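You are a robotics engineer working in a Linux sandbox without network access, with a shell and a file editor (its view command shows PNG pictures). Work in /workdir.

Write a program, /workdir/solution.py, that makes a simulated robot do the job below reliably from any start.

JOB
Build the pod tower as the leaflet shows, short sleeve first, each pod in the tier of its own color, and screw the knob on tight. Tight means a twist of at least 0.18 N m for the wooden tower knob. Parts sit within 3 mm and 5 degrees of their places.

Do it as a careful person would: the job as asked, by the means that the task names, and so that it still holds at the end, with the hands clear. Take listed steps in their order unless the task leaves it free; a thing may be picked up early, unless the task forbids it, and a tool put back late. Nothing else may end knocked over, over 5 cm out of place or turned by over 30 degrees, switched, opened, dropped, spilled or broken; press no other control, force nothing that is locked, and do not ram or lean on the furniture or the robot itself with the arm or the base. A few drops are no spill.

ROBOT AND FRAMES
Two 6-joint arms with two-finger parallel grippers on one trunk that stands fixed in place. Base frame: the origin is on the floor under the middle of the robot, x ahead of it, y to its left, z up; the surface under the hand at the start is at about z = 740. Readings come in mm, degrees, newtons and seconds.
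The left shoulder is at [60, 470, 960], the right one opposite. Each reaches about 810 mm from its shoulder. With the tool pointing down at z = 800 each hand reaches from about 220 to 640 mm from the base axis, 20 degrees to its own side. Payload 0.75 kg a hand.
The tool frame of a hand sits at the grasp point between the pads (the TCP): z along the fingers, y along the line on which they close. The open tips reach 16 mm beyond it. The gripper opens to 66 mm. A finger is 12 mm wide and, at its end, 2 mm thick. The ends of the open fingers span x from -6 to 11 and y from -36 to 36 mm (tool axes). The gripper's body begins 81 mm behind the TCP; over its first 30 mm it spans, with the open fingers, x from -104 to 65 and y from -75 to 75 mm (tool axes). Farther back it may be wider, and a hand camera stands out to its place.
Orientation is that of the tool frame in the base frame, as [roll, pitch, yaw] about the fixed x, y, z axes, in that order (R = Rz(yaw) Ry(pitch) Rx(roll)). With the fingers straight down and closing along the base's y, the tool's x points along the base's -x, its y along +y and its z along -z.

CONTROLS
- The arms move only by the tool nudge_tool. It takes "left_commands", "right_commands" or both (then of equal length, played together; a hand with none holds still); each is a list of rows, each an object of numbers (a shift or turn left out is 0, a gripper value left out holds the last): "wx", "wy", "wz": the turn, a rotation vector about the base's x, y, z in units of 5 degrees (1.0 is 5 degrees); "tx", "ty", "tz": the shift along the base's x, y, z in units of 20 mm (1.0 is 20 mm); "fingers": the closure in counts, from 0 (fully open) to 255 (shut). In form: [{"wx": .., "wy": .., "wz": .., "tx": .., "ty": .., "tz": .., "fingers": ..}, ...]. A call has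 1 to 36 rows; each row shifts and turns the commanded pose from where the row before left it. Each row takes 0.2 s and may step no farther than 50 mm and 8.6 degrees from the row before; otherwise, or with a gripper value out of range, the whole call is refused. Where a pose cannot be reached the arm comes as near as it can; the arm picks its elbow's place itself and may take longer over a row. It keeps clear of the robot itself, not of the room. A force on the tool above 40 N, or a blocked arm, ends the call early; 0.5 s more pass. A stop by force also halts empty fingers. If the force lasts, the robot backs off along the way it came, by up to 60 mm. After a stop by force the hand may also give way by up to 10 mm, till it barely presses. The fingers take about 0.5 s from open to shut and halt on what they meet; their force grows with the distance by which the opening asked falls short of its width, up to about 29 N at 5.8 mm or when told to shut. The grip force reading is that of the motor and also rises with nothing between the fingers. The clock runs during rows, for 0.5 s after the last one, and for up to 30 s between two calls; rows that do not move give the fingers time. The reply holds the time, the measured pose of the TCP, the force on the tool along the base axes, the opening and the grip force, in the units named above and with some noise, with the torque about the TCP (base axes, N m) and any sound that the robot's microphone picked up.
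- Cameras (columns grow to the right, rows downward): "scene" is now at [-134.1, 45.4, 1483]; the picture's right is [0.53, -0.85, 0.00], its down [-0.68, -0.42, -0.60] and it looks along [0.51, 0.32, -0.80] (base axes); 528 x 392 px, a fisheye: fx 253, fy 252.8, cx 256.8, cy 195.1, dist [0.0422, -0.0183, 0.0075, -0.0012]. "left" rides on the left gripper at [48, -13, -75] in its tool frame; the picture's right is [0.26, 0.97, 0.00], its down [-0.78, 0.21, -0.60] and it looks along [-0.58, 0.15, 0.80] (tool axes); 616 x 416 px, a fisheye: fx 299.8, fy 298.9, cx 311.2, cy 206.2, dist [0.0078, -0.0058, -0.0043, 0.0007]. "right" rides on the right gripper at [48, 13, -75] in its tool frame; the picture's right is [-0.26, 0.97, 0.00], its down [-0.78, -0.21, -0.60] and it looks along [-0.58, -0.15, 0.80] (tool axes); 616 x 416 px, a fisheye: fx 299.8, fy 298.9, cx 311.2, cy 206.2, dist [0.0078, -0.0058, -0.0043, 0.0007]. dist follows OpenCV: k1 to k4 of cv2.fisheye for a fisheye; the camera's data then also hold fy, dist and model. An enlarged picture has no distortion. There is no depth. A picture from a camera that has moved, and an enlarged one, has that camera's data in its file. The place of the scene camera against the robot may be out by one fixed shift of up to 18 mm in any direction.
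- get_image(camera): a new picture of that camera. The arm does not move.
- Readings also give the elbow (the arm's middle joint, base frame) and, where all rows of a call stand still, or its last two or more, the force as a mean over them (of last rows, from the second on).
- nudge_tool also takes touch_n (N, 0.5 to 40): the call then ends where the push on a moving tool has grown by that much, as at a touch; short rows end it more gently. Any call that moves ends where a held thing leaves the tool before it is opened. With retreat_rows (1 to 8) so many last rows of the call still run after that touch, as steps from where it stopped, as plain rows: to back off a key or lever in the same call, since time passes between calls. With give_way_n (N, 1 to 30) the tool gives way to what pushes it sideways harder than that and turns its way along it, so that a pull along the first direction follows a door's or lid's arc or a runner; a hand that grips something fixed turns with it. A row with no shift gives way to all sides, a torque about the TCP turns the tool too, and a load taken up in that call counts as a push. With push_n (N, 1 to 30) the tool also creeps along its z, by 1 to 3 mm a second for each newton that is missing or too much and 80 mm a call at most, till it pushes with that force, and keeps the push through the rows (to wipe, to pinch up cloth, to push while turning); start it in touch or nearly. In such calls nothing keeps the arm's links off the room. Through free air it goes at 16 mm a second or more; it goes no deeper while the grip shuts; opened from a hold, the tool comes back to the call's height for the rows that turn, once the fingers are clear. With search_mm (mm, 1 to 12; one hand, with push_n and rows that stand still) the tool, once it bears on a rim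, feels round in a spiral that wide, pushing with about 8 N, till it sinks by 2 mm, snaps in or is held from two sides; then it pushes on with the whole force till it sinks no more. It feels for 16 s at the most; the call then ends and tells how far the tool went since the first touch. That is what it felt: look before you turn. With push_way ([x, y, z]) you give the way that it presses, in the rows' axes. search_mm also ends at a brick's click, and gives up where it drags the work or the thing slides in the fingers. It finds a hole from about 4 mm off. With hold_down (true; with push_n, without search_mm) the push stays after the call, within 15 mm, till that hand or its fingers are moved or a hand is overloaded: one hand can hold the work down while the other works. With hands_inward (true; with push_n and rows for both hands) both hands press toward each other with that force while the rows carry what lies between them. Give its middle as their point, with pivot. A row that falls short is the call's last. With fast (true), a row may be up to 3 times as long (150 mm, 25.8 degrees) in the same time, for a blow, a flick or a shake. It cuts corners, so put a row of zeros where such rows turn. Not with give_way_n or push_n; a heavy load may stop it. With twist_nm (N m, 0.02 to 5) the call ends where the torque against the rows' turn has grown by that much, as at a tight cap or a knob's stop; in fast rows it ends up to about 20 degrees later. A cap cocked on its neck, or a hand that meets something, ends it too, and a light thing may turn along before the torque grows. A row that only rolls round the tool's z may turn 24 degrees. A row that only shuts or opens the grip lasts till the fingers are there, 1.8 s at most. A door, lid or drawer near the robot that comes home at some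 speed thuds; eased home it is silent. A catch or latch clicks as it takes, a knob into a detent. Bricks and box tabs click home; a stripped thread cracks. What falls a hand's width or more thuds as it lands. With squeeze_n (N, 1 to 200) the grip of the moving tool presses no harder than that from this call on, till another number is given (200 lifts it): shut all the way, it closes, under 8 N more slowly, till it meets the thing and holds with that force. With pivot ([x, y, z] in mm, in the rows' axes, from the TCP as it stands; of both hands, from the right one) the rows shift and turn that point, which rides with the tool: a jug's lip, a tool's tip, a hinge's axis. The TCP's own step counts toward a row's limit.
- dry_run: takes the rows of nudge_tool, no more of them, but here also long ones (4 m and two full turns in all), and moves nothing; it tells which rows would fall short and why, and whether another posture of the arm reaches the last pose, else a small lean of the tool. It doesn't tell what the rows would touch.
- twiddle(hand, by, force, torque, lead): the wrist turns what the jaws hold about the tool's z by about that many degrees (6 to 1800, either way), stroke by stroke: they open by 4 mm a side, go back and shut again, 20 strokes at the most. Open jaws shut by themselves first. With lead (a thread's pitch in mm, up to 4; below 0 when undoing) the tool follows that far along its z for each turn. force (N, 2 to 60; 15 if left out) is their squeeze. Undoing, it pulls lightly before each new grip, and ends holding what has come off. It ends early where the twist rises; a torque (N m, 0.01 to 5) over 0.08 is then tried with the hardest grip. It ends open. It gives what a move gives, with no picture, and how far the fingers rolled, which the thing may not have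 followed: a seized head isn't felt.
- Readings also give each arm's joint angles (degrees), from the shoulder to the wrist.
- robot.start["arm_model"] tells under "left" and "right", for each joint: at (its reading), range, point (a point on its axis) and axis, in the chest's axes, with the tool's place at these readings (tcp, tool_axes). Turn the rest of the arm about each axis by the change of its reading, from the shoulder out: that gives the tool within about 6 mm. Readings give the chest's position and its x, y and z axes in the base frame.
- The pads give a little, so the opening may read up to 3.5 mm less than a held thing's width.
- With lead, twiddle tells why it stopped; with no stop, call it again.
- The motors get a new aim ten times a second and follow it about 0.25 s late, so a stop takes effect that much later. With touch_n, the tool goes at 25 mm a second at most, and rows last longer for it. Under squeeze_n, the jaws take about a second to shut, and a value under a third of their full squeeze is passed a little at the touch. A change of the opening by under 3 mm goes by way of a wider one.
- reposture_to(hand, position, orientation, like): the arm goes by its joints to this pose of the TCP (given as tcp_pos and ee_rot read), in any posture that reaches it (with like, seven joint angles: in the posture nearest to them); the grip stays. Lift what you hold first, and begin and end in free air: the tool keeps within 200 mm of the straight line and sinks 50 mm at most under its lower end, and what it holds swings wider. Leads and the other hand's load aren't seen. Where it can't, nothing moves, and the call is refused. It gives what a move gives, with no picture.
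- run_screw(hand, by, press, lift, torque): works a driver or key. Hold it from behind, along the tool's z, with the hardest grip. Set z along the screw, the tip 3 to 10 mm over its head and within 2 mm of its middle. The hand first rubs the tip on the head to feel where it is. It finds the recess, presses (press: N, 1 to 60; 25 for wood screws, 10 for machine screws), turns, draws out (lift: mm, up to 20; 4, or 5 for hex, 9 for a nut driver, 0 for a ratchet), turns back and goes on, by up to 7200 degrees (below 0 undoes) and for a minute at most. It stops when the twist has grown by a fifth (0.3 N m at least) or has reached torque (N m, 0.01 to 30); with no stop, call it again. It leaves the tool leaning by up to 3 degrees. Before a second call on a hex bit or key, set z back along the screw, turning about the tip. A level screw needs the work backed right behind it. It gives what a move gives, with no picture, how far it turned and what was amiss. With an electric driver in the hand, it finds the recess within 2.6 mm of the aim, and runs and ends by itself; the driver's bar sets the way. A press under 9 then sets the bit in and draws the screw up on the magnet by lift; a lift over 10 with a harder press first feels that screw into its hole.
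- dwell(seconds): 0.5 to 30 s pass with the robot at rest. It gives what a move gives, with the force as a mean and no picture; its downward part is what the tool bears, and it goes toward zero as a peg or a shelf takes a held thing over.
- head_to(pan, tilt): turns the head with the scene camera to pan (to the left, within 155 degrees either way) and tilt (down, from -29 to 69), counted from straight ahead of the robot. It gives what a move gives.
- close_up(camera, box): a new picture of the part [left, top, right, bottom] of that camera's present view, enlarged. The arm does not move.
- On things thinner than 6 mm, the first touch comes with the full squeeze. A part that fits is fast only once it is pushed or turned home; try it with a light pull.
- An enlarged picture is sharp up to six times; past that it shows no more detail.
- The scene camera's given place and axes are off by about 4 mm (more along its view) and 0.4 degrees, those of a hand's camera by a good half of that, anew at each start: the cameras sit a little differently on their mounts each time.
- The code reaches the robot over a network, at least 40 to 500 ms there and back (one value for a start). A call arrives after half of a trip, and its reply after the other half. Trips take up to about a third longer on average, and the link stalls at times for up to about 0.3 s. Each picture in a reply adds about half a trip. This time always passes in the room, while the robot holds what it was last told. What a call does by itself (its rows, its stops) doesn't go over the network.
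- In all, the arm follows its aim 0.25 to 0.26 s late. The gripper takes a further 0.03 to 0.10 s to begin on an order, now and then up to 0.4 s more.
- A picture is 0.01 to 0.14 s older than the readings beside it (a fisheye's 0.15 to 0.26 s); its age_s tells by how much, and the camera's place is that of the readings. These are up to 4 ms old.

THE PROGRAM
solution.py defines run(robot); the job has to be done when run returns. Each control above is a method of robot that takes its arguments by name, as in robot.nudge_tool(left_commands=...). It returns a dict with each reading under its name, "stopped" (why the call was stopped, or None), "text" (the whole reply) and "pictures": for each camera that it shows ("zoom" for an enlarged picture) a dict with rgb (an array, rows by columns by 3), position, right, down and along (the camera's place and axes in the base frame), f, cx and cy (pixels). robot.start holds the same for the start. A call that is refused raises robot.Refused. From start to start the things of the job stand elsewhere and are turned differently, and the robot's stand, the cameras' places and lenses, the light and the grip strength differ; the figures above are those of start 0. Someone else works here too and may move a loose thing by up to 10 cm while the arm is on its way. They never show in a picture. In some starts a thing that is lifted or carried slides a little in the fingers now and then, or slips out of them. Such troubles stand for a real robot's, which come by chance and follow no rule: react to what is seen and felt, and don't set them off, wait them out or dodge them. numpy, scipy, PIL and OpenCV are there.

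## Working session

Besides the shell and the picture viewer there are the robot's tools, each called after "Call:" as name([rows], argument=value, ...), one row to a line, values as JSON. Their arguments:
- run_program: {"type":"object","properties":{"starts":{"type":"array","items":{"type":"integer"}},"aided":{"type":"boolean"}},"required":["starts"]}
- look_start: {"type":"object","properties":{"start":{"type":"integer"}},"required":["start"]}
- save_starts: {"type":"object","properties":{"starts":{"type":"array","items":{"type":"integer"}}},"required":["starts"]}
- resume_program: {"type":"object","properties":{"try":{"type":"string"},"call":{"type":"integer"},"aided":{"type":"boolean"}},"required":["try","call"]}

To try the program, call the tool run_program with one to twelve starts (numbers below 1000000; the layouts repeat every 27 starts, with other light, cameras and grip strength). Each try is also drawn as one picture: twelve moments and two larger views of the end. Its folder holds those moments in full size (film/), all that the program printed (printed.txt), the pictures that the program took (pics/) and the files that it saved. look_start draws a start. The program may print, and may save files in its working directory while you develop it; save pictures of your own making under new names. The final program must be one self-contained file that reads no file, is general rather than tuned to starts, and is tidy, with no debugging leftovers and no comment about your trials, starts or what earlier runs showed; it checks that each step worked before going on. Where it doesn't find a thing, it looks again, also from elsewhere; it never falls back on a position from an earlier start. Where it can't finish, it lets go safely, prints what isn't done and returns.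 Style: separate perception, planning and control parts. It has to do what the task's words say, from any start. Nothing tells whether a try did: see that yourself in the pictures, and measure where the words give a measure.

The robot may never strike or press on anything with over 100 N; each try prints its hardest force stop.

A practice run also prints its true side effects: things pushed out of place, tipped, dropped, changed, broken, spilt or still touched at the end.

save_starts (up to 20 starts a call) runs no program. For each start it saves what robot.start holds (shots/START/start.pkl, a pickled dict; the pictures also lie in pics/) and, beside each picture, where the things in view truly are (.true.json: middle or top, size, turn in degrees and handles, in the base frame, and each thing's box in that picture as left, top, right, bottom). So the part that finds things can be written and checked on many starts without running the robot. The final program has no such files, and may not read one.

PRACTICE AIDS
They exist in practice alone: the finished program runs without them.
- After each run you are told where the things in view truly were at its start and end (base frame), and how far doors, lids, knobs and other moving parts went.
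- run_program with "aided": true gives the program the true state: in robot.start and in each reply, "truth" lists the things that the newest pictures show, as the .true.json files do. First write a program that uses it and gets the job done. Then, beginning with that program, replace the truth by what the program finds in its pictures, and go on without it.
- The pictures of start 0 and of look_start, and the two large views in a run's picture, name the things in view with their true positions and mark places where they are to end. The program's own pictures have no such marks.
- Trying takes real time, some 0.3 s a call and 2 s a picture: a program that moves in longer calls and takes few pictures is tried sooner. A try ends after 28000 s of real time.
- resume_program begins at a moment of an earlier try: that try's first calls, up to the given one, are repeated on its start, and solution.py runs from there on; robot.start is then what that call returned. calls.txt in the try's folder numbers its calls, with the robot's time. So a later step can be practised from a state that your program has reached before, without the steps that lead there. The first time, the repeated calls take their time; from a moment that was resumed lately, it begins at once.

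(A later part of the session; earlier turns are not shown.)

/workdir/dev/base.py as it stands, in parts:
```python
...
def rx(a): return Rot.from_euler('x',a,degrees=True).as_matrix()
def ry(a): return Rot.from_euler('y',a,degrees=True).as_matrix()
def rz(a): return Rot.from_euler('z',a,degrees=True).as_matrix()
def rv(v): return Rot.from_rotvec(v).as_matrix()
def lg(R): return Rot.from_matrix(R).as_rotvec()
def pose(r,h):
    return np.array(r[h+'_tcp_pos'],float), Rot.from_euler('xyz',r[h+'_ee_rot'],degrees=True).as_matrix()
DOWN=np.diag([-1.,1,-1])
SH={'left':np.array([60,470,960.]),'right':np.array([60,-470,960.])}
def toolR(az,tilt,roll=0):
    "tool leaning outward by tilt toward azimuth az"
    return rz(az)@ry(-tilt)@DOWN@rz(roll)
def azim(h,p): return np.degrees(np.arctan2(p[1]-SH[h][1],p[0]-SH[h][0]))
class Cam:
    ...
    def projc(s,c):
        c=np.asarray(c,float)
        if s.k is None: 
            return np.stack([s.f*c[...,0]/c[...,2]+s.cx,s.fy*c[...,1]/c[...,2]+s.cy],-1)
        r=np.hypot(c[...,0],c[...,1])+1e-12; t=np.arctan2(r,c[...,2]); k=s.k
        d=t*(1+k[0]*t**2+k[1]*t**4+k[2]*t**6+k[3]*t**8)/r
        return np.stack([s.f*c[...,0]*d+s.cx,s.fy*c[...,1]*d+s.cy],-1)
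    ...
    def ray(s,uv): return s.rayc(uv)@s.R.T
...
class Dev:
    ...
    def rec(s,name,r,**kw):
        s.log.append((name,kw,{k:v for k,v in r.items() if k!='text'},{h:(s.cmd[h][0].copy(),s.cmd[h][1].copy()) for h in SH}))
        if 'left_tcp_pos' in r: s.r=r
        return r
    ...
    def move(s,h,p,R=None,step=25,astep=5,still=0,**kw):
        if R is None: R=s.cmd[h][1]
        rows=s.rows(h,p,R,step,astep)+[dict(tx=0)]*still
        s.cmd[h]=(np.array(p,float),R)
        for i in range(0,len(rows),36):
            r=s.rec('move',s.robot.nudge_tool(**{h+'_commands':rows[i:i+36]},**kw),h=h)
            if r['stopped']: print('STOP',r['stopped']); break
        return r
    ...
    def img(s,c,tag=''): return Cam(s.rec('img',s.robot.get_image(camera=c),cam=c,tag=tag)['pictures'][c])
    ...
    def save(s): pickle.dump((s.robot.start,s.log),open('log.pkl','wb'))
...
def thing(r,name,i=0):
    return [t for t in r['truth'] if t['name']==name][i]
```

View /workdir/m1.png

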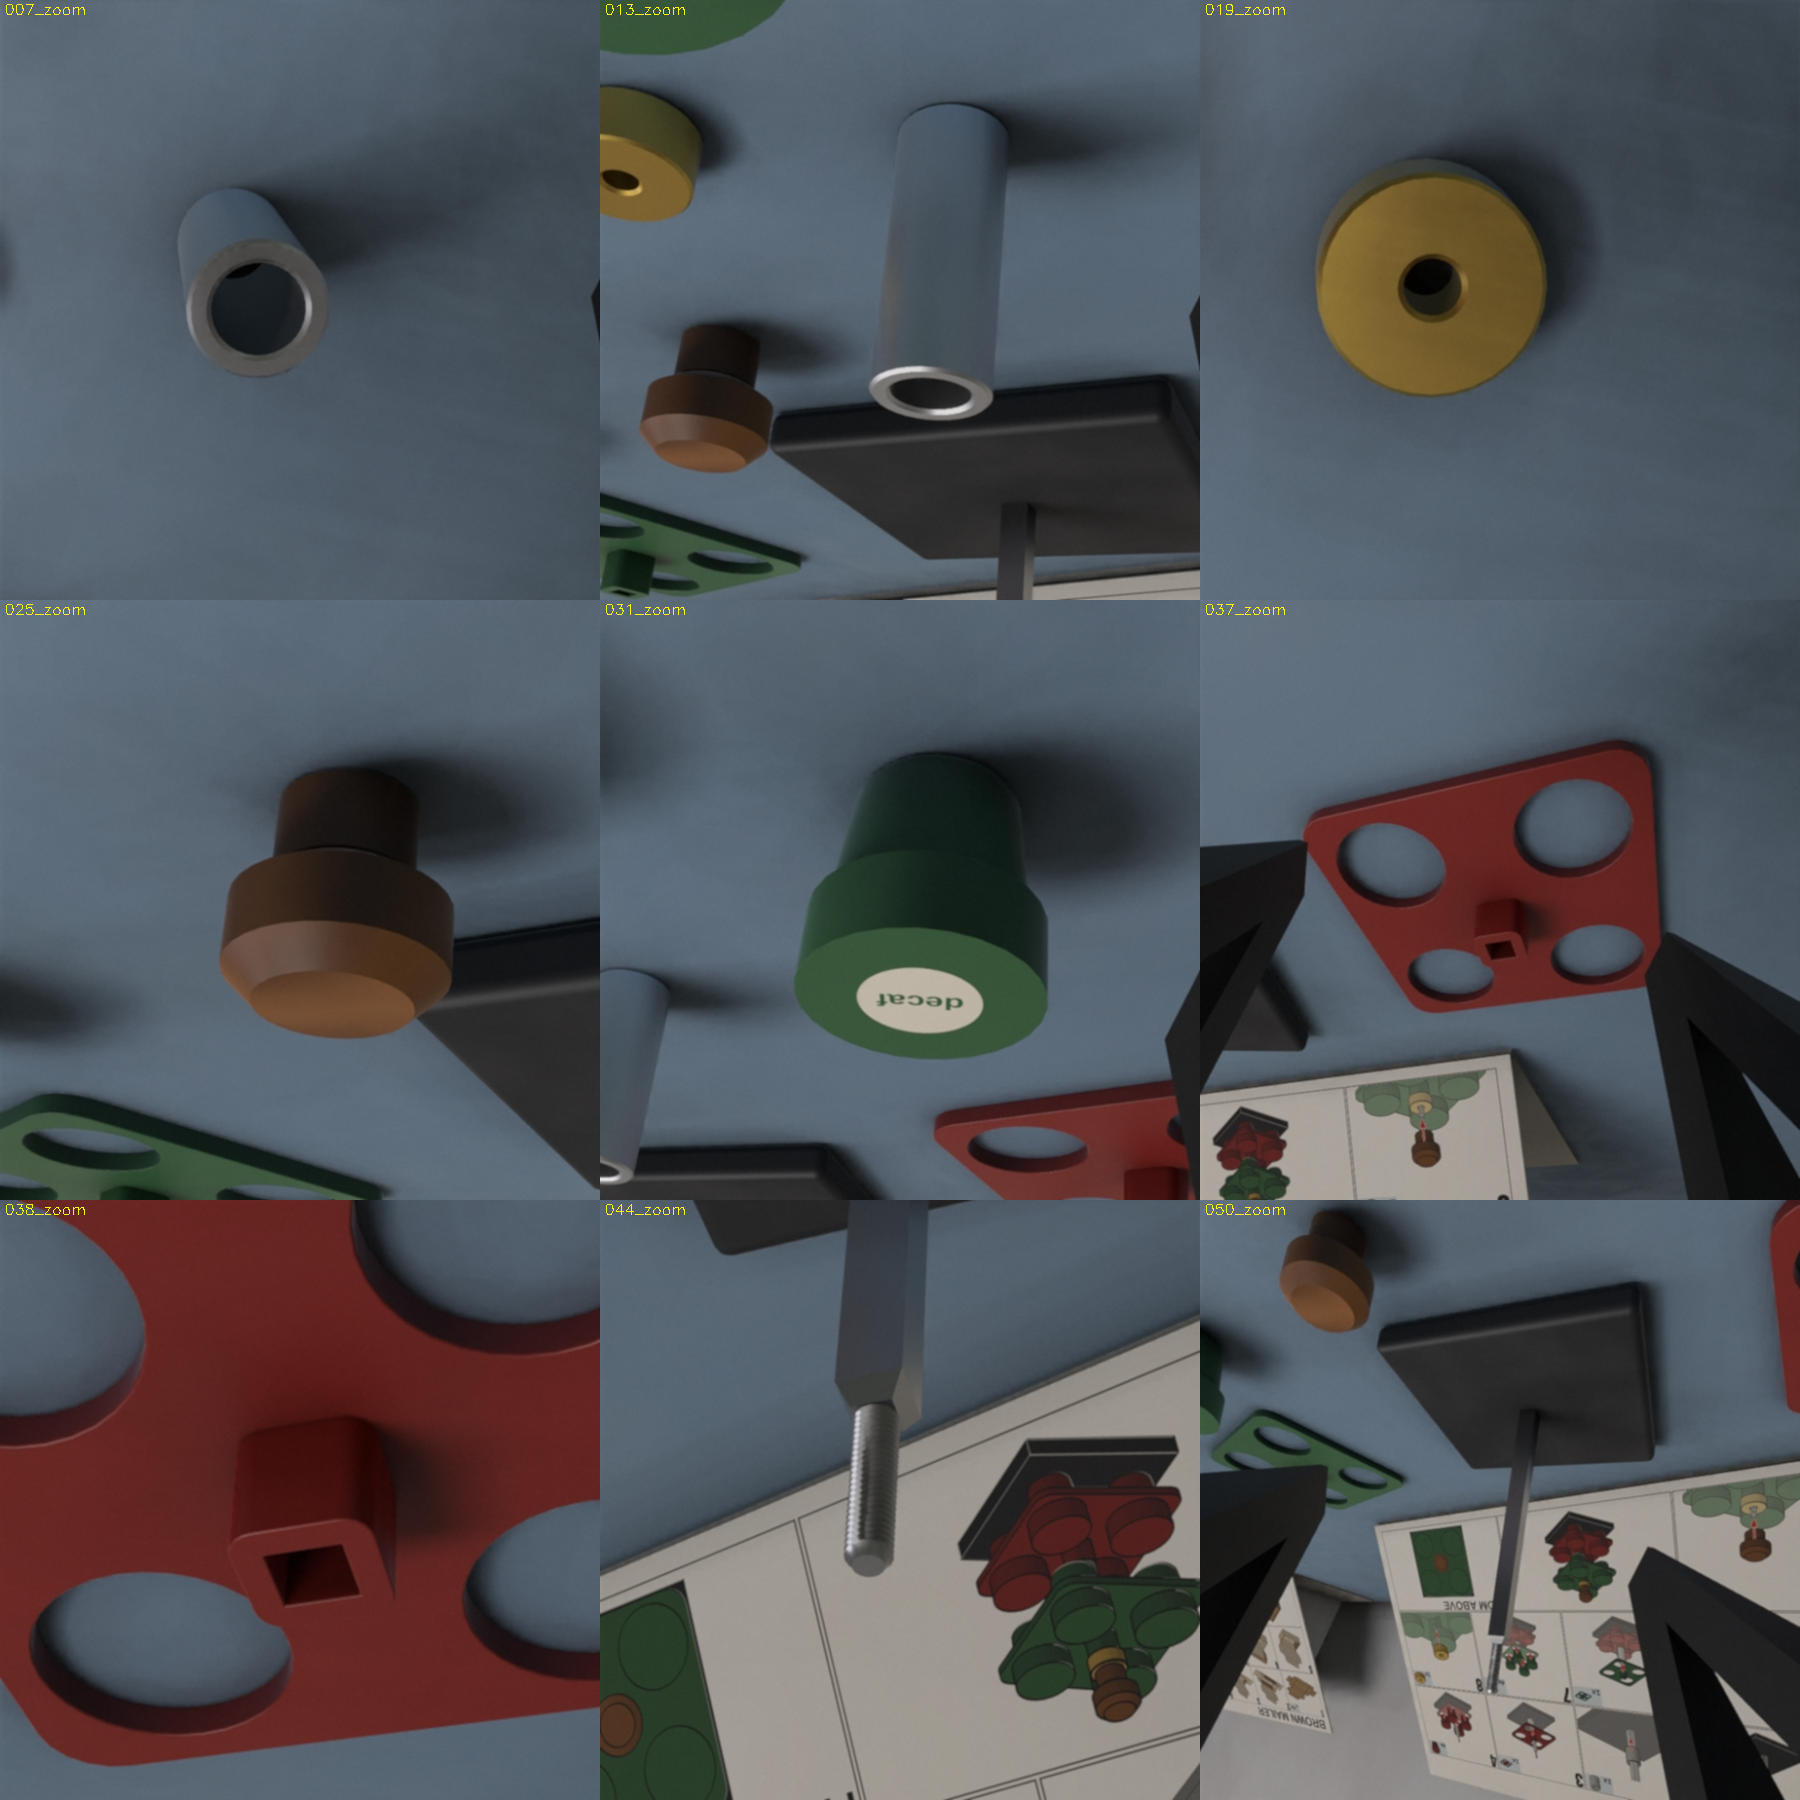

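View /workdir/m2.png

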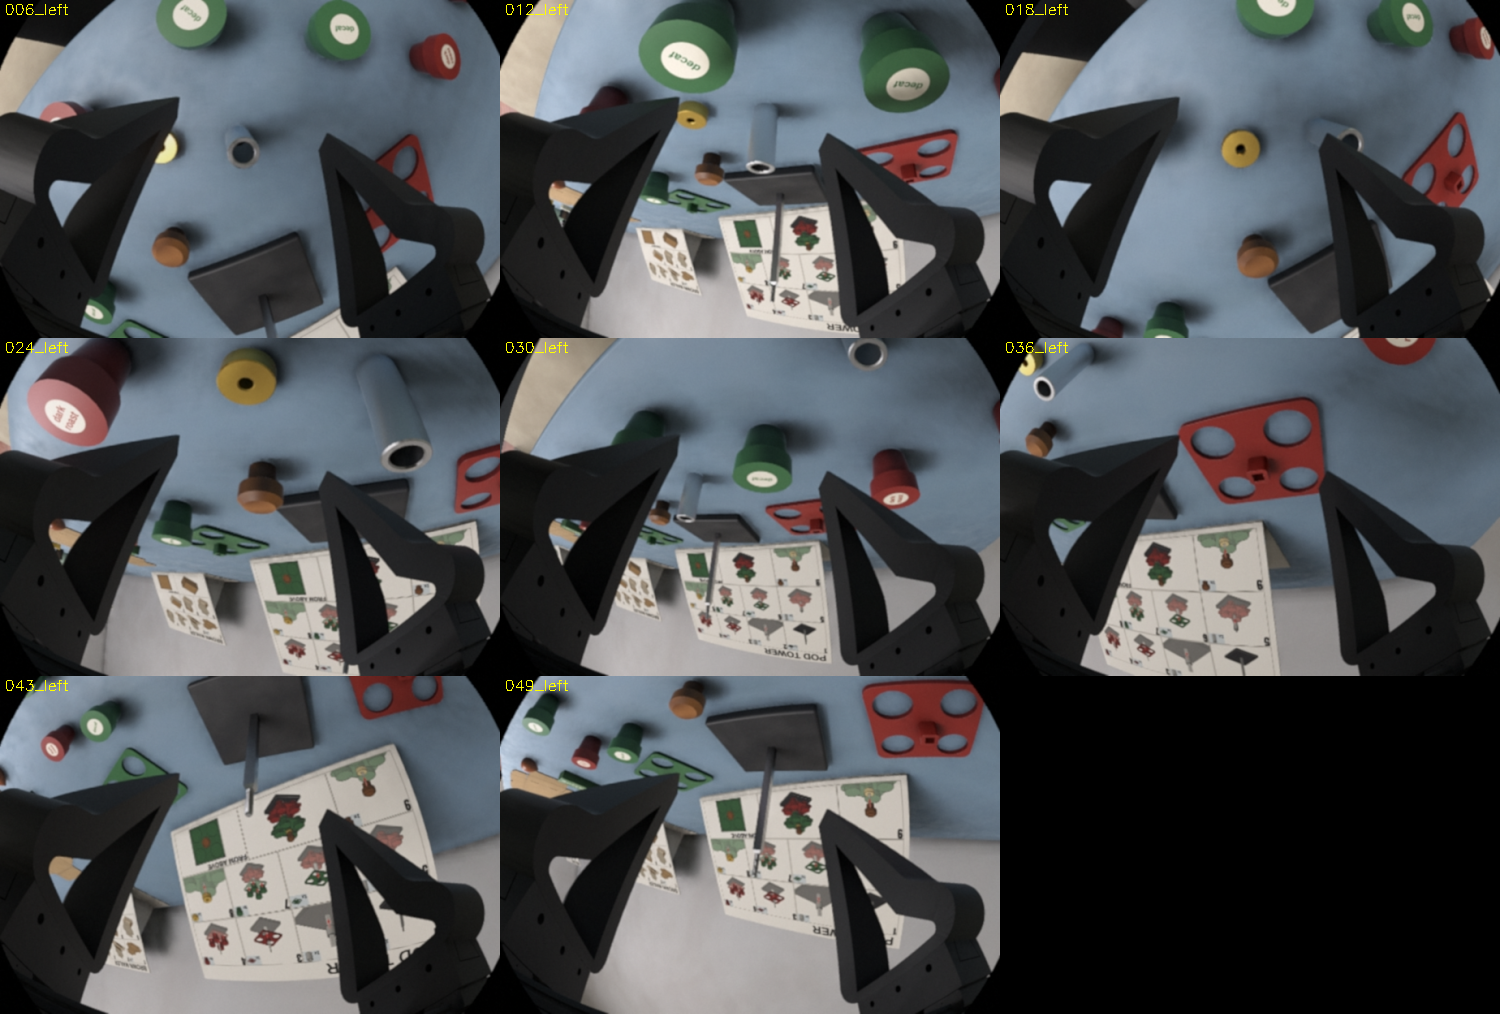

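```bash
cd /workdir/dev; cat >> base.py <<'E'
def fk(h,q):
    "q: six angles in degrees"
    s=-1 if h=='left' else 1
    R=rz(s*q[0])@ry(q[1]); e=SH[h]+R@[60,0,300]
    R=R@ry(q[2]-90); w=e+R@[300,0,0]
    R=R@rx(-q[3] if h=='left' else q[3])@ry(q[4])@rx(-q[5] if h=='left' else q[5])
    return w+R@[200,0,0], R@np.array([[0,0,1],[0,1,0],[-1,0,0.]])
def q6(r,h): 
    q=r[h+'_joint angles']; return np.array([q[0],q[1],q[3],q[4],q[5],q[6]])
E
python3 - <<'E'
import sys; sys.path.insert(0,'/workdir/dev')
from base import *
s,l=pickle.load(open('/workdir/runs/006_start22/log.pkl','rb'))
for n,kw,r,c in l[::4]:
    for h in ('left',):
        if 'left_tcp_pos' not in r: continue
        p,R=fk(h,q6(r,h)); p1,R1=pose(r,h); print(h,q6(r,h),(p-p1).round(2),np.degrees(lg(R@R1.T)).round(2))
for i in range(4):
  s=pickle.load(open(f'/workdir/shots/{i}/start.pkl','rb'))
  for h in SH:
    p,R=fk(h,q6(s,h)); p1,R1=pose(s,h); print(h,q6(s,h),(p-p1).round(2),np.degrees(lg(R@R1.T)).round(2))
    c=Cam(s['pictures'][h]); print('   ',(R1.T@(c.p-p1)).round(2),(R1.T@c.R).T.round(3).tolist(),c.f,c.cx,c.cy)
E
```

```text
left [24.7  2.9 82.  -0.1 96.1 24.6] [ 0.18 -0.07 -0.42] [ 0.01  0.17 -0.09]
left [ 48.1  11.8 132.8  -9.9   5.1  11.9] [ 0.16 -0.25 -0.77] [ 0.13  0.03 -0.1 ]
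left [ 54.   41.3  48.8   0.7 110.    1.4] [ 0.35  0.1  -0.75] [0.13 0.02 0.01]
left [ 54.1  43.2  48.4   0.7 110.2   1.1] [ 0.   -0.28 -0.74] [ 0.08  0.08 -0.07]
left [ 28.2  17.5 111.3  -0.2  30.8   1.9] [ 0.59 -0.38 -0.26] [ 0.05 -0.02 -0.14]
left [ 28.2   7.3 100.4  -0.2  53.9   1.9] [-0.08 -0.23 -0.54] [ 0.1   0.06 -0.1 ]
left [38.1 -3.6 94.  -0.1 90.4 38. ] [ 0.69 -0.33 -0.4 ] [-0.03  0.07  0.  ]
    [ 47.33 -13.19 -75.23] [[0.257, 0.966, 0.001], [-0.775, 0.207, -0.597], [-0.577, 0.153, 0.803]] 299.8 311.2 206.2
right [55.7 33.7 55.   0.  92.3 55.5] [ 0.38 -0.17 -0.47] [-0.02  0.07 -0.1 ]
    [ 47.09  13.19 -75.68] [[-0.256, 0.967, 0.001], [-0.775, -0.204, -0.598], [-0.578, -0.154, 0.802]] 299.8 311.2 206.2
left [61.  19.2 66.6  0.  95.2 60.8] [ 0.16 -0.48 -0.42] [-0.03 -0.01  0.  ]
    [ 48.11 -12.68 -75.39] [[0.256, 0.967, 0.001], [-0.776, 0.206, -0.597], [-0.577, 0.152, 0.803]] 299.8 311.2 206.2
right [30.7  6.3 94.5  0.  80.1 30.5] [ 0.17  0.4  -0.09] [ 0.04  0.08 -0.  ]
    [ 47.28  12.3  -75.84] [[-0.257, 0.967, 0.001], [-0.776, -0.206, -0.596], [-0.576, -0.153, 0.803]] 299.8 311.2 206.2
left [50.6  9.1 84.1  0.  87.7 50.4] [ 0.35 -0.38 -0.39] [-0.01  0.07  0.  ]
    [ 48.01 -12.35 -75.24] [[0.256, 0.967, 0.0], [-0.776, 0.205, -0.596], [-0.576, 0.152, 0.803]] 299.8 311.2 206.2
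right [50.9 10.3 84.8  0.1 85.7 50.6] [ 0.08  0.58 -0.21] [0.04 0.08 0.09]
    [ 47.62  12.07 -75.72] [[-0.257, 0.966, -0.0], [-0.776, -0.206, -0.596], [-0.576, -0.153, 0.803]] 299.8 311.2 206.2
left [42.4 14.5 81.4  0.1 85.  42.2] [ 0.77 -0.28 -0.19] [0.03 0.03 0.01]
    [ 47.07 -13.1  -75.35] [[0.257, 0.967, -0.0], [-0.776, 0.206, -0.596], [-0.576, 0.153, 0.803]] 299.8 311.2 206.2
right [60.2 12.1 73.6  0.  95.3 59.9] [ 0.05  0.35 -0.82] [-0.07  0.1   0.1 ]
    [ 47.58  13.11 -75.56] [[-0.256, 0.967, -0.001], [-0.776, -0.205, -0.597], [-0.577, -0.152, 0.802]] 299.8 311.2 206.2
```

```bash
cd /workdir/dev; cat >> base.py <<'E'
def ikn(h,p,R,q0):
    f=lambda q:(lambda a,b:np.r_[a-p,200*lg(b@R.T)])(*fk(h,q))
    return least_squares(f,q0).x
E
python3 - <<'E'
import sys; sys.path.insert(0,'/workdir/dev')
from base import *
try:
    import matplotlib; print('mpl')
except Exception as e: print(e)
s,l=pickle.load(open('/workdir/runs/005_start22/log.pkl','rb'))
h='left'
np.set_printoptions(precision=2,suppress=True,linewidth=200)
for n,kw,r,c in l[1:75]:
    q=q6(r,h); qc=ikn(h,*c[h],q); qm=ikn(h,*pose(r,h),q)
    print(qc,qm,qc-qm)
E
```

```text
No module named 'matplotlib'
[36.87 18.29 76.68  0.   85.03 -0.  ] [36.91 17.69 77.74  0.3  85.17  0.18] [-0.04  0.6  -1.06 -0.3  -0.14 -0.18]
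[36.87 22.92 89.2  -0.   67.88 -0.  ] [37.06 22.31 89.07  0.32 68.22  0.04] [-0.19  0.61  0.13 -0.32 -0.34 -0.04]
[36.87 22.92 89.2   0.   67.88  0.  ] [37.07 22.28 89.19  0.32 68.12  0.05] [-0.2   0.63  0.01 -0.32 -0.24 -0.05]
[36.87 22.92 89.2   0.   67.88 -0.  ] [37.07 22.34 89.15  0.32 68.21  0.05] [-0.2   0.58  0.05 -0.32 -0.33 -0.05]
[36.87 22.92 89.2   0.   67.88 -0.  ] [37.07 22.32 89.21  0.32 68.16  0.05] [-0.2   0.59 -0.01 -0.32 -0.28 -0.05]
[36.87 22.92 89.2   0.   67.88 -0.  ] [37.09 22.34 89.21  0.21 68.15  0.11] [-0.22  0.58 -0.01 -0.21 -0.27 -0.11]
[36.79 23.06 88.97  0.   67.97 -0.08] [37.05 22.53 89.12  0.22 68.24  0.07] [-0.25  0.52 -0.15 -0.22 -0.28 -0.14]
[36.72 23.2  88.74  0.   68.06 -0.15] [36.87 22.58 89.27  0.22 68.05 -0.01] [-0.15  0.62 -0.53 -0.22  0.01 -0.14]
[36.64 23.34 88.51  0.   68.15 -0.23] [36.77 22.75 89.17  0.22 68.18 -0.11] [-0.13  0.6  -0.66 -0.22 -0.04 -0.12]
[36.57 23.49 88.28 -0.   68.24 -0.3 ] [36.61 22.88 89.17  0.32 68.14 -0.41] [-0.05  0.6  -0.9  -0.32  0.09  0.1 ]
[36.49 23.63 88.04  0.   68.33 -0.38] [36.52 22.88 89.26  0.32 68.06 -0.5 ] [-0.03  0.75 -1.22 -0.32  0.27  0.12]
[36.42 23.77 87.81 -0.   68.42 -0.45] [36.34 23.   89.11  0.32 68.09 -0.68] [ 0.08  0.78 -1.3  -0.32  0.32  0.23]
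[36.34 23.92 87.57  0.   68.51 -0.53] [36.36 23.18 88.77  0.32 68.15 -0.56] [-0.02  0.73 -1.2  -0.32  0.36  0.03]
[36.27 24.06 87.34 -0.   68.6  -0.6 ] [36.29 23.23 88.63  0.32 68.14 -0.73] [-0.02  0.83 -1.3  -0.32  0.46  0.13]
[36.34 23.92 87.57 -0.   68.51 -0.53] [36.28 23.26 88.59  0.32 68.16 -0.74] [ 0.07  0.66 -1.01 -0.32  0.35  0.22]
[36.42 23.77 87.81 -0.   68.42 -0.45] [36.29 23.26 88.56  0.32 68.18 -0.73] [ 0.13  0.51 -0.75 -0.32  0.24  0.28]
[36.49 23.63 88.04 -0.   68.33 -0.38] [36.29 23.26 88.56  0.32 68.18 -0.73] [ 0.21  0.37 -0.52 -0.32  0.15  0.36]
[36.57 23.49 88.28 -0.   68.24 -0.3 ] [36.29 23.3  88.54  0.32 68.16 -0.73] [ 0.28  0.19 -0.26 -0.32  0.07  0.43]
[36.64 23.34 88.51  0.   68.15 -0.23] [36.44 23.29 88.87  0.32 68.04 -0.59] [ 0.21  0.06 -0.36 -0.32  0.1   0.36]
[36.72 23.2  88.74  0.   68.06 -0.15] [36.45 23.26 88.93  0.32 68.01 -0.57] [ 0.27 -0.06 -0.19 -0.32  0.05  0.42]
[36.79 23.06 88.97 -0.   67.97 -0.08] [36.51 23.26 89.22  0.32 67.92 -0.41] [ 0.29 -0.2  -0.25 -0.32  0.05  0.34]
[36.87 22.92 89.2  -0.   67.88  0.  ] [36.56 23.23 89.6   0.32 67.67 -0.36] [ 0.31 -0.31 -0.4  -0.32  0.21  0.36]
[36.95 22.77 89.43 -0.   67.79  0.08] [36.69 23.23 89.72  0.32 67.64 -0.33] [ 0.25 -0.46 -0.29 -0.32  0.15  0.41]
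[37.02 22.63 89.66 -0.   67.71  0.15] [36.72 23.22 89.75  0.32 67.63 -0.3 ] [ 0.3  -0.58 -0.09 -0.32  0.07  0.46]
[37.1  22.49 89.89  0.   67.62  0.23] [36.77 23.22 90.11  0.32 67.48 -0.25] [ 0.33 -0.73 -0.22 -0.32  0.14  0.48]
[37.18 22.35 90.12  0.   67.53  0.31] [36.98 23.17 90.34  0.33 67.38 -0.05] [ 0.2  -0.82 -0.23 -0.33  0.15  0.36]
[37.26 22.21 90.34  0.   67.45  0.39] [37.02 23.11 90.46  0.33 67.34 -0.01] [ 0.24 -0.89 -0.11 -0.33  0.11  0.4 ]
[37.33 22.07 90.57  0.   67.36  0.46] [37.02 22.95 90.83  0.33 67.22 -0.01] [ 0.32 -0.88 -0.27 -0.33  0.15  0.47]
[37.41 21.93 90.79  0.   67.28  0.54] [37.11 22.89 90.92  0.33 67.2   0.08] [ 0.3  -0.96 -0.12 -0.33  0.08  0.46]
[37.49 21.79 91.02  0.   67.19  0.62] [37.21 22.55 91.34  0.33 67.01  0.18] [ 0.28 -0.76 -0.32 -0.33  0.18  0.44]
[37.41 21.93 90.79 -0.   67.28  0.54] [37.21 22.46 91.48  0.33 66.96  0.18] [ 0.2  -0.53 -0.68 -0.33  0.32  0.36]
[37.33 22.07 90.57  0.   67.36  0.46] [37.21 22.44 91.49  0.33 66.97  0.19] [ 0.12 -0.37 -0.92 -0.33  0.4   0.28]
[37.26 22.21 90.34 -0.   67.45  0.39] [37.21 22.44 91.48  0.33 66.98  0.19] [ 0.04 -0.22 -1.14 -0.33  0.47  0.2 ]
[37.18 22.35 90.12 -0.   67.53  0.31] [37.21 22.43 91.44  0.33 67.02  0.18] [-0.03 -0.08 -1.33 -0.33  0.51  0.13]
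[37.1  22.49 89.89 -0.   67.62  0.23] [37.21 22.41 91.35  0.33 67.04  0.18] [-0.11  0.08 -1.46 -0.33  0.58  0.05]
[37.02 22.63 89.66 -0.   67.71  0.15] [37.14 22.42 91.05  0.33 67.23  0.11] [-0.12  0.21 -1.39 -0.33  0.47  0.04]
[36.95 22.77 89.43  0.   67.79  0.08] [37.08 22.41 90.82  0.33 67.28  0.05] [-0.13  0.37 -1.39 -0.33  0.52  0.02]
[36.87 22.92 89.2   0.   67.88 -0.  ] [36.97 22.4  90.43  0.33 67.47 -0.06] [-0.1   0.52 -1.23 -0.33  0.41  0.06]
[36.77 22.81 89.38 -0.   67.82 -0.1 ] [36.86 22.42 90.33  0.32 67.55 -0.16] [-0.1   0.39 -0.96 -0.32  0.27  0.06]
[36.67 22.7  89.55  0.   67.75 -0.2 ] [36.65 22.44 90.3   0.32 67.56 -0.28] [ 0.02  0.26 -0.76 -0.32  0.19  0.07]
[36.56 22.6  89.72  0.   67.68 -0.31] [36.58 22.44 90.3   0.32 67.56 -0.34] [-0.02  0.16 -0.59 -0.32  0.13  0.04]
[36.46 22.49 89.89 -0.   67.62 -0.41] [36.41 22.39 90.41  0.43 67.41 -0.56] [ 0.05  0.1  -0.52 -0.43  0.21  0.15]
[36.36 22.39 90.06 -0.   67.56 -0.51] [36.32 22.4  90.62  0.43 67.29 -0.75] [ 0.04 -0.01 -0.56 -0.43  0.27  0.23]
[36.25 22.28 90.22  0.   67.49 -0.62] [36.29 22.42 90.63  0.43 67.36 -0.68] [-0.03 -0.14 -0.4  -0.43  0.14  0.06]
[36.15 22.18 90.39 -0.   67.43 -0.72] [36.28 22.44 90.68  0.43 67.29 -0.69] [-0.13 -0.26 -0.29 -0.43  0.14 -0.03]
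[36.05 22.08 90.56  0.   67.37 -0.82] [36.06 22.42 90.85  0.43 67.23 -1.  ] [-0.01 -0.35 -0.29 -0.43  0.13  0.18]
[36.15 22.18 90.39 -0.   67.43 -0.72] [36.05 22.41 90.87  0.43 67.23 -1.01] [ 0.1  -0.23 -0.47 -0.43  0.2   0.3 ]
[36.25 22.28 90.22  0.   67.49 -0.62] [36.06 22.4  90.89  0.43 67.22 -0.91] [ 0.2  -0.12 -0.67 -0.43  0.28  0.29]
[36.36 22.39 90.06 -0.   67.56 -0.51] [36.07 22.4  90.9   0.43 67.21 -0.89] [ 0.28 -0.01 -0.84 -0.43  0.34  0.38]
[36.46 22.49 89.89  0.   67.62 -0.41] [36.07 22.4  90.9   0.43 67.21 -0.89] [ 0.39  0.1  -1.01 -0.43  0.41  0.48]
[36.56 22.6  89.72  0.   67.68 -0.31] [36.23 22.31 90.96  0.43 67.24 -0.73] [ 0.33  0.29 -1.24 -0.43  0.44  0.42]
[36.67 22.7  89.55  0.   67.75 -0.2 ] [36.29 22.34 90.85  0.43 67.32 -0.68] [ 0.38  0.37 -1.3  -0.43  0.43  0.48]
[36.77 22.81 89.38 -0.   67.82 -0.1 ] [36.46 22.3  90.86  0.43 67.24 -0.51] [ 0.31  0.51 -1.49 -0.43  0.58  0.41]
[36.87 22.92 89.2  -0.   67.88 -0.  ] [36.66 22.37 90.67  0.43 67.26 -0.31] [ 0.21  0.55 -1.47 -0.43  0.62  0.31]
[36.97 23.02 89.03  0.   67.95  0.1 ] [36.73 22.37 90.24  0.43 67.4  -0.24] [ 0.24  0.66 -1.21 -0.43  0.55  0.34]
[37.07 23.13 88.86 -0.   68.01  0.2 ] [36.86 22.45 90.09  0.43 67.45 -0.21] [ 0.22  0.68 -1.24 -0.43  0.56  0.41]
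[37.17 23.24 88.68  0.   68.08  0.3 ] [36.87 22.51 89.96  0.43 67.53 -0.2 ] [ 0.31  0.72 -1.27 -0.43  0.55  0.5 ]
[37.28 23.34 88.51 -0.   68.15  0.41] [36.98 22.49 89.96  0.43 67.55 -0.08] [ 0.29  0.86 -1.45 -0.43  0.59  0.49]
[37.38 23.45 88.33  0.   68.22  0.51] [37.17 22.63 89.69  0.43 67.68  0.11] [ 0.2   0.83 -1.36 -0.43  0.54  0.4 ]
[37.48 23.56 88.16  0.   68.28  0.61] [37.24 22.97 89.3   0.43 67.83  0.18] [ 0.24  0.59 -1.14 -0.43  0.45  0.43]
[37.58 23.67 87.98 -0.   68.35  0.71] [37.37 22.95 89.31  0.43 67.84  0.31] [ 0.2   0.72 -1.33 -0.43  0.52  0.39]
[37.68 23.78 87.8  -0.   68.42  0.81] [37.4  22.96 89.19  0.43 67.95  0.33] [ 0.28  0.82 -1.39 -0.43  0.48  0.47]
[37.58 23.67 87.98 -0.   68.35  0.71] [37.39 23.   89.12  0.43 67.99  0.33] [ 0.18  0.67 -1.14 -0.43  0.37  0.38]
[37.48 23.56 88.16  0.   68.28  0.61] [37.39 23.   89.12  0.43 67.99  0.33] [ 0.08  0.57 -0.96 -0.43  0.3   0.28]
[37.38 23.45 88.33  0.   68.22  0.51] [37.38 23.01 89.09  0.43 67.99  0.32] [-0.01  0.44 -0.76 -0.43  0.22  0.18]
[37.28 23.34 88.51 -0.   68.15  0.41] [37.29 23.02 89.12  0.43 67.96  0.23] [-0.02  0.33 -0.62 -0.43  0.19  0.17]
[37.17 23.24 88.68 -0.   68.08  0.3 ] [37.26 23.01 89.14  0.43 67.95  0.2 ] [-0.09  0.23 -0.45 -0.43  0.13  0.1 ]
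[37.07 23.13 88.86  0.   68.01  0.2 ] [37.1  23.01 89.19  0.43 67.89  0.04] [-0.03  0.12 -0.34 -0.43  0.12  0.17]
[36.97 23.02 89.03 -0.   67.95  0.1 ] [37.03 22.97 89.44  0.43 67.88 -0.03] [-0.06  0.05 -0.41 -0.43  0.06  0.13]
[36.87 22.92 89.2   0.   67.88 -0.  ] [36.93 23.   89.45  0.43 67.86 -0.13] [-0.06 -0.08 -0.24 -0.43  0.02  0.13]
[36.87 22.84 89.11 -0.   68.04 -0.  ] [36.92 22.98 89.46  0.43 67.85 -0.14] [-0.05 -0.14 -0.35 -0.43  0.19  0.14]
[36.87 22.77 89.02 -0.   68.2   0.  ] [36.92 22.97 89.51  0.43 67.82 -0.14] [-0.05 -0.19 -0.49 -0.43  0.38  0.14]
[36.87 22.7  88.93  0.   68.37 -0.  ] [36.92 22.94 89.55  0.43 67.8  -0.15] [-0.05 -0.24 -0.62 -0.43  0.56  0.15]
[36.87 22.63 88.84 -0.   68.53  0.  ] [36.91 22.95 89.53  0.43 67.93 -0.15] [-0.04 -0.32 -0.69 -0.43  0.6   0.15]
```

```bash
cd /workdir/dev; cat >> base.py <<'E'
TT=np.array([[0,0,1],[0,1,0],[-1,0,0.]])
def ik(h,p,R):
    s=-1 if h=='left' else 1
    w=np.array(p,float)-200*R[:,2]-SH[h]; az=np.degrees(np.arctan2(w[1],w[0])); r=np.hypot(w[0],w[1]); D=np.hypot(r,w[2])
    L1=np.hypot(60,300); L2=300
    if D>L1+L2-1: return None
    a1=np.degrees(np.arctan2(r,w[2])-np.arccos((D*D+L1*L1-L2*L2)/(2*D*L1)))
    a2=np.degrees(np.arctan2(r,w[2])+np.arccos((D*D+L2*L2-L1*L1)/(2*D*L2)))
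    q2=a1-np.degrees(np.arctan2(60,300)); q3=a2-q2
    M=(rz(az)@ry(a2-90)).T@R@TT.T
    a,b,c=Rot.from_matrix(M).as_euler('XYX',degrees=True)
    return np.array([s*az,q2,q3,s*a,b,s*c])
def jmove(d,h,q,still=0,**kw):
    q0=ik(h,*d.cmd[h]); n=1
    while True:
        ps=[d.cmd[h]]+[fk(h,q0+(q-q0)*k/n) for k in range(1,n+1)]
        st=[(b[0]-a[0],np.degrees(lg(b[1]@a[1].T))) for a,b in zip(ps,ps[1:])]
        if max(np.linalg.norm(a) for a,b in st)<35 and max(np.linalg.norm(b) for a,b in st)<7 and abs(q-q0).max()/n<8: break
        n+=1
    rows=[dict(tx=a[0]/20,ty=a[1]/20,tz=a[2]/20,wx=w[0]/5,wy=w[1]/5,wz=w[2]/5) for a,w in st]+[dict(tx=0)]*still
    d.cmd[h]=ps[-1]
    for i in range(0,len(rows),36):
        r=d.rec('move',d.robot.nudge_tool(**{h+'_commands':rows[i:i+36]},**kw),h=h)
        if r['stopped'] or any('reach' in k for k in r): print('STOP',r['stopped'],[k for k in r if 'reach' in k]); break
    return r
E
cat > e3.py <<'E'
def run(robot):
    d=Dev(robot); rng=np.random.default_rng(1)
    park={'left':[300,520,1060],'right':[300,-520,1060]}
    for h in SH: d.cmd[h]=(d.cmd[h][0],DOWN)
    for h in SH: d.move(h,park[h],DOWN)
    foot=np.array(thing(robot.start,'pod tower foot')['centre'])
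    for h in SH:
        s=1 if h=='left' else -1
        n=0
        while n<36:
            p=np.array([rng.uniform(230,480),s*rng.uniform(0,400),rng.uniform(860,1040)])
            if np.hypot(*(p-foot)[:2])<170 and p[2]<980: continue
            R=toolR(azim(h,p)+rng.uniform(-60,60),rng.uniform(-25,30),0)@rz(rng.uniform(-50,50))
            q=ik(h,p,R)
            if q is None or q[4]<20 or q[4]>115 or q[2]<28 or q[1]>66 or abs(q[5])>150 or abs(q[3])>70: continue
            q0=ik(h,*d.cmd[h]); ok=True
            for t in np.linspace(0,1,12):
                pp,_=fk(h,q0+(q-q0)*t)
                if pp[2]<850 or (np.hypot(*(pp-foot)[:2])<160 and pp[2]<970): ok=False
            if not ok: continue
            jmove(d,h,q,still=2); d.img(h,'cal'); n+=1
        d.move(h,d.cmd[h][0]*[1,1,0]+[0,0,1030])
        jmove(d,h,ik(h,park[h],DOWN))
    d.save()
E
cat base.py e3.py > ../solution.py
```

```text
(no output)
```

Call:
run_program(starts=[22,49], aided=true)

```text
start 22: the program ran to its end; ended at 257 s after 150 calls; force stops 0; side effects: none; picture: runs/007_start22/film.png
truly, at the start (base frame, mm): pod tower foot middle [549.0, 51.0, 824.0], turned 78.0 degrees; short spacer sleeve middle [288.0, 333.0, 754.0], turned 109.0 degrees; red tower tier middle [549.0, 231.0, 752.0], turned -90.0 degrees; dark roast pod middle [370.0, 460.0, 762.0], turned -122.0 degrees; dark roast pod middle [296.0, 25.0, 762.0], turned 87.0 degrees; dark roast pod middle [410.0, -199.0, 762.0], turned 163.0 degrees; dark roast pod middle [423.0, 340.0, 762.0], turned 176.0 degrees; long spacer sleeve middle [390.0, 130.0, 767.0], turned 108.0 degrees; green tower tier middle [569.0, -173.0, 752.0], turned -167.0 degrees; decaf pod middle [439.0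, -107.0, 762.0], turned 122.0 degrees; decaf pod middle [295.0, 153.0, 762.0], turned -168.0 degrees; decaf pod middle [357.0, 239.0, 762.0], turned -116.0 degrees; decaf pod middle [311.0, -143.0, 762.0], turned -65.0 degrees; brass ferrule middle [357.0, 75.0, 746.0], turned 13.0 degrees; wooden tower knob middle [433.0, 24.0, 757.0], turned -70.0 degrees; leaflet middle [768.0, 4.0, 873.0], turned -86.0 degrees
truly, at the end (base frame, mm): pod tower foot middle [549.0, 51.0, 824.0], turned 78.0 degrees; short spacer sleeve middle [288.0, 333.0, 754.0], turned 109.0 degrees; red tower tier middle [549.0, 231.0, 752.0], turned -90.0 degrees; dark roast pod middle [370.0, 460.0, 762.0], turned -122.0 degrees; dark roast pod middle [296.0, 25.0, 762.0], turned 87.0 degrees; dark roast pod middle [410.0, -199.0, 762.0], turned 163.0 degrees; dark roast pod middle [423.0, 340.0, 762.0], turned 176.0 degrees; long spacer sleeve middle [390.0, 130.0, 767.0], turned 108.0 degrees; green tower tier middle [569.0, -173.0, 752.0], turned -167.0 degrees; decaf pod middle [439.0, -107.0, 762.0], turned 122.0 degrees; decaf pod middle [295.0, 153.0, 762.0], turned -168.0 degrees; decaf pod middle [357.0, 239.0, 762.0], turned -116.0 degrees; decaf pod middle [311.0, -143.0, 762.0], turned -65.0 degrees; brass ferrule middle [357.0, 75.0, 746.0], turned 13.0 degrees; wooden tower knob middle [433.0, 24.0, 757.0], turned -70.0 degrees; whole shallot middle [322.0, -451.0, 755.0], turned -20.0 degrees

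start 49: the program ran to its end; ended at 316 s after 150 calls; force stops 0; side effects: none; picture: runs/007_start49/film.png
truly, at the start (base frame, mm): pod tower foot middle [549.0, 51.0, 824.0], turned 78.0 degrees; short spacer sleeve middle [288.0, 333.0, 754.0], turned 109.0 degrees; red tower tier middle [549.0, 231.0, 752.0], turned -90.0 degrees; dark roast pod middle [370.0, 460.0, 762.0], turned -122.0 degrees; dark roast pod middle [296.0, 25.0, 762.0], turned 87.0 degrees; dark roast pod middle [410.0, -199.0, 762.0], turned 163.0 degrees; dark roast pod middle [423.0, 340.0, 762.0], turned 176.0 degrees; long spacer sleeve middle [390.0, 129.0, 767.0], turned 108.0 degrees; green tower tier middle [569.0, -174.0, 752.0], turned -167.0 degrees; decaf pod middle [439.0, -107.0, 762.0], turned 122.0 degrees; decaf pod middle [295.0, 153.0, 762.0], turned -168.0 degrees; decaf pod middle [358.0, 239.0, 762.0], turned -116.0 degrees; decaf pod middle [311.0, -143.0, 762.0], turned -65.0 degrees; brass ferrule middle [357.0, 75.0, 746.0], turned 13.0 degrees; wooden tower knob middle [433.0, 23.0, 757.0], turned -70.0 degrees; leaflet middle [768.0, 4.0, 873.0], turned -86.0 degrees
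truly, at the end (base frame, mm): pod tower foot middle [549.0, 51.0, 824.0], turned 78.0 degrees; short spacer sleeve middle [288.0, 333.0, 754.0], turned 109.0 degrees; red tower tier middle [549.0, 231.0, 752.0], turned -90.0 degrees; dark roast pod middle [370.0, 460.0, 762.0], turned -122.0 degrees; dark roast pod middle [296.0, 25.0, 762.0], turned 87.0 degrees; dark roast pod middle [410.0, -199.0, 762.0], turned 163.0 degrees; dark roast pod middle [423.0, 340.0, 762.0], turned 176.0 degrees; long spacer sleeve middle [390.0, 129.0, 767.0], turned 108.0 degrees; green tower tier middle [569.0, -174.0, 752.0], turned -167.0 degrees; decaf pod middle [439.0, -107.0, 762.0], turned 122.0 degrees; decaf pod middle [295.0, 153.0, 762.0], turned -168.0 degrees; decaf pod middle [358.0, 239.0, 762.0], turned -116.0 degrees; decaf pod middle [311.0, -143.0, 762.0], turned -65.0 degrees; brass ferrule middle [357.0, 75.0, 746.0], turned 13.0 degrees; wooden tower knob middle [433.0, 23.0, 757.0], turned -70.0 degrees; whole shallot middle [322.0, -451.0, 755.0], turned -20.0 degrees
```

```bash
cd /workdir/dev; cat > an1.py <<'E'
import sys; sys.path.insert(0,'/workdir/dev')
from base import *
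np.set_printoptions(precision=2,suppress=True,linewidth=200)
def labels(rgb):
    im=cv2.GaussianBlur(rgb.astype(np.float32),(0,0),0.6)
    R,G,B=im[...,0],im[...,1],im[...,2]; S=R+G+B+10
    out=[]
    for name,m in (('dark roast pod',(R-G)/S>0.12),('decaf pod',(G-np.maximum(R,B))/S>0.035)):
        m=m.astype(np.uint8)
        cs,hi=cv2.findContours(m,cv2.RETR_CCOMP,cv2.CHAIN_APPROX_NONE)
        if hi is None: continue
        for c,hh in zip(cs,hi[0]):
            if hh[3]<0 or len(c)<14: continue
            mk=np.zeros(m.shape,np.uint8); cv2.drawContours(mk,[cv2.convexHull(c)],0,1,-1)
            col=np.percentile(im[mk>0],80,axis=0)
            ring=(cv2.dilate(mk,np.ones((5,5)))>0)&(mk==0); rc=np.median(im[ring],axis=0)
            if col[2]>col[0]*1.08 or col.min()<rc.min()*1.6: continue
            ch=im.min(2); thr=(col.min()+rc.min())/2
            w=np.clip((ch-thr)/(col.min()-rc.min())*2+0.5,0,1)*(cv2.dilate(mk,np.ones((3,3)))>0)
            w[cv2.erode(mk,np.ones((5,5)))>0]=1
            ys,xs=np.nonzero(w); ww=w[ys,xs]
            out.append((name,np.array([xs@ww,ys@ww])/ww.sum(),ww.sum()))
    return out
def pnp(cam,pods):
    L=labels(cam.rgb); P=np.array([p[1] for p in pods]); 
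    def pr(x,P): return cam.projc((P-cam.p-x[:3])@(rv(x[3:])@cam.R))
    uv=pr(np.zeros(6),P); best=None
    for l in L:
        for i,p in enumerate(pods):
            if p[0]!=l[0] or np.linalg.norm(uv[i]-l[1])>50: continue
            w=np.cross(cam.ray(l[1]),cam.ray(uv[i])); x=np.r_[0,0,0,w]; u2=pr(x,P)
            m=[(j,k[1]) for j,q in enumerate(pods) for k in L if k[0]==q[0] and np.linalg.norm(u2[j]-k[1])<25]
            if best is None or len(m)>len(best[0]): best=(m,x)
    if best is None or len(best[0])<2: return None
    m,x=best; idx=[a for a,b in m]; U=np.array([b for a,b in m])
    r=least_squares(lambda x:np.r_[(pr(x,P[idx])-U).ravel(),x[:3]*0.005],x)
    return r.x,idx,U,np.sqrt((r.fun[:-3]**2).mean())
def load(run):
    s,l=pickle.load(open(f'/workdir/runs/{run}/log.pkl','rb'))
    pods=sorted({(t['name'],(t['centre'][0],t['centre'][1],784.)) for n,kw,r,c in l for t in r.get('truth',[]) if t['name'].endswith(' pod')})
    D=[]; qp={h:q6(s,h) for h in SH}
    for n,kw,r,c in l:
        if n=='move': last=r
        if n!='img': continue
        h=kw['cam']; cam=Cam(r['pictures'][h]); res=pnp(cam,pods)
        q=q6(last,h); dq=q-qp[h]; qp[h]=q
        D.append(dict(h=h,cam=cam,q=q,dq=dq,pose=pose(last,h),res=res,cmd=c[h]))
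    return pods,D
if __name__=='__main__':
    pods,D=load(sys.argv[1])
    for d in D:
        if d['res'] is None or len(d['res'][1])<4: continue
        x,idx,U,e=d['res']; p,R=d['pose']; cam=d['cam']
        pt=cam.p+x[:3]+rv(x[3:])@(p-cam.p)
        print(d['h'],d['q'],len(idx),'%.2f'%e,'dTCP',pt-p,'rot',np.degrees(x[3:]),'tool',np.degrees(R.T@x[3:]))
E
python3 an1.py 007_start22
```

```text
left [ 36.9 -29.3 139.    9.9  54.8 -12.1] 5 0.13 dTCP [ 2.87  4.83 -0.53] rot [ 2.98 -1.06 -2.42] tool [-2.07  1.61  3.  ]
left [ 56.3  -2.3  98.7 -13.5  78.3  60.3] 5 0.11 dTCP [2.11 2.87 3.36] rot [ 2.74 -2.53 -1.52] tool [-2.21 -2.69  2.01]
left [ 47.2  -5.7 106.1   1.9  90.7 -25. ] 8 0.14 dTCP [7.65 4.71 3.05] rot [ 2.64 -1.4  -1.91] tool [-2.41  2.26  1.29]
left [ 62.9 -27.1 125.3 -20.1  68.9  42.4] 6 0.14 dTCP [6.53 3.01 4.11] rot [ 2.46 -2.35 -1.37] tool [-2.5  -1.28  2.37]
left [ 52.8  16.7  94.7  -9.1  79.6 -18. ] 6 0.16 dTCP [5.96 1.87 5.22] rot [ 2.48 -1.66 -2.34] tool [-2.79  1.73  1.89]
left [ 61.6  10.7  97.7 -17.   66.2  40.5] 5 0.15 dTCP [3.64 1.54 4.62] rot [ 2.39 -2.35 -2.04] tool [-2.63 -1.37  2.56]
left [ 41.2  -4.5 106.4  23.9  60.6 -80.3] 4 0.02 dTCP [ 3.02  3.56 -3.92] rot [ 2.5  -1.28 -2.33] tool [0.95 2.3  2.67]
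left [ 39.4  -0.8 116.1   0.7  61.9  33.7] 4 0.04 dTCP [9.01 2.62 2.61] rot [ 3.27  1.29 -2.75] tool [-3.03  1.7   2.8 ]
left [61.7 22.4 72.7 -2.9 78.3 65.9] 6 0.15 dTCP [3.13 2.25 2.66] rot [ 2.49 -2.32 -1.55] tool [-2.17 -2.33  1.97]
right [ 32.3  19.7  99.6   4.7  85.3 -32.2] 5 0.20 dTCP [-1.6   3.19 -2.83] rot [2.07 2.21 2.47] tool [-1.94  0.02 -3.39]
right [ 34.5  29.4  83.4   8.5  63.8 -96.6] 5 0.18 dTCP [-2.6   2.01 -2.7 ] rot [0.8  0.75 2.97] tool [-0.49 -1.3  -2.85]
right [ 52.7   3.8 122.6   4.5  46.9 -68. ] 5 0.19 dTCP [-1.74  2.32 -3.38] rot [0.02 1.2  2.51] tool [-1.31 -0.78 -2.34]
right [ 44.7  27.   78.    9.7  71.9 -51.8] 5 0.12 dTCP [-1.01  2.44 -3.76] rot [0.95 1.13 3.15] tool [-1.56 -0.83 -3.  ]
right [ 76.   20.7  99.  -30.5  47.5  20.1] 5 0.13 dTCP [ 5.39 -0.84 -4.15] rot [-1.96  1.06  1.88] tool [-1.13  1.36 -2.32]
right [ 53.3  51.7  26.2  17.7 116.3  12.5] 6 0.17 dTCP [-0.56 -0.65 -2.12] rot [1.59 1.64 3.7 ] tool [-1.14  0.94 -4.09]
right [59.1 15.8 89.5  0.7 74.5  1.2] 7 0.18 dTCP [ 0.55  1.05 -3.81] rot [0.08 1.83 2.99] tool [-1.6   0.94 -2.97]
right [ 51.3   1.9 112.5   1.2  64.4 -62.8] 6 0.20 dTCP [-2.35  1.74 -3.48] rot [0.28 1.68 2.85] tool [-1.51 -0.96 -2.8 ]
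right [ 54.2   7.7 103.6  -0.6  74.    1.4] 5 0.13 dTCP [ 0.5   1.24 -4.92] rot [0.37 2.1  2.9 ] tool [-1.63  0.94 -3.07]
right [54.6 21.  81.5  2.1 95.8 53.5] 4 0.13 dTCP [ 1.47 -0.41 -3.06] rot [0.68 3.05 2.77] tool [-0.04  2.3  -3.49]
right [ 12.2   2.6 115.6  21.6  56.  -26.4] 5 0.10 dTCP [ 3.18  4.53 -2.8 ] rot [0.94 0.13 2.78] tool [-1.46  0.4  -2.52]
right [ 52.8  10.6 101.2  -1.9  80.  -52.1] 5 0.18 dTCP [-2.45  0.83 -3.06] rot [0.54 2.65 2.77] tool [-1.95 -0.79 -3.25]
right [ 37.4   6.9 106.8  -2.2  69.6 -76.9] 5 0.13 dTCP [-2.09  2.   -4.73] rot [0.74 2.09 2.83] tool [-1.44 -1.41 -2.97]
right [45.3 32.2 56.3  4.  98.3 36.8] 5 0.13 dTCP [-0.33 -0.15 -3.62] rot [0.86 1.63 3.45] tool [-0.61  1.43 -3.59]
right [52.9 10.  82.7 -5.5 82.6 -4.1] 4 0.14 dTCP [ 2.88  0.82 -3.73] rot [-0.2   2.32  2.95] tool [-2.07  1.12 -2.93]
right [ 57.3   3.   93.3  13.5  67.1 -81.9] 5 0.08 dTCP [-3.08  1.73 -4.15] rot [0.49 0.15 3.26] tool [-0.63 -1.22 -3.  ]
right [ 42.1  25.4  77.7  -2.8  85.2 -22.2] 4 0.16 dTCP [-1.83  1.37 -3.78] rot [0.65 1.85 2.95] tool [-1.48  0.23 -3.21]
right [ 57.    6.5 116.5   1.6  51.4 -45.7] 6 0.23 dTCP [-1.05  1.73 -3.43] rot [-0.12  1.39  2.61] tool [-1.61 -0.3  -2.47]
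right [ 26.4  10.1 103.   22.   58.8 -97.4] 5 0.16 dTCP [-1.4   4.23 -1.92] rot [ 1.01 -0.04  2.89] tool [-0.52 -1.34 -2.7 ]
right [ 28.4  -7.9 132.8  -3.6  63.  -40.9] 5 0.14 dTCP [-1.45  3.97 -5.02] rot [0.97 1.77 2.45] tool [-1.63 -0.21 -2.72]
```

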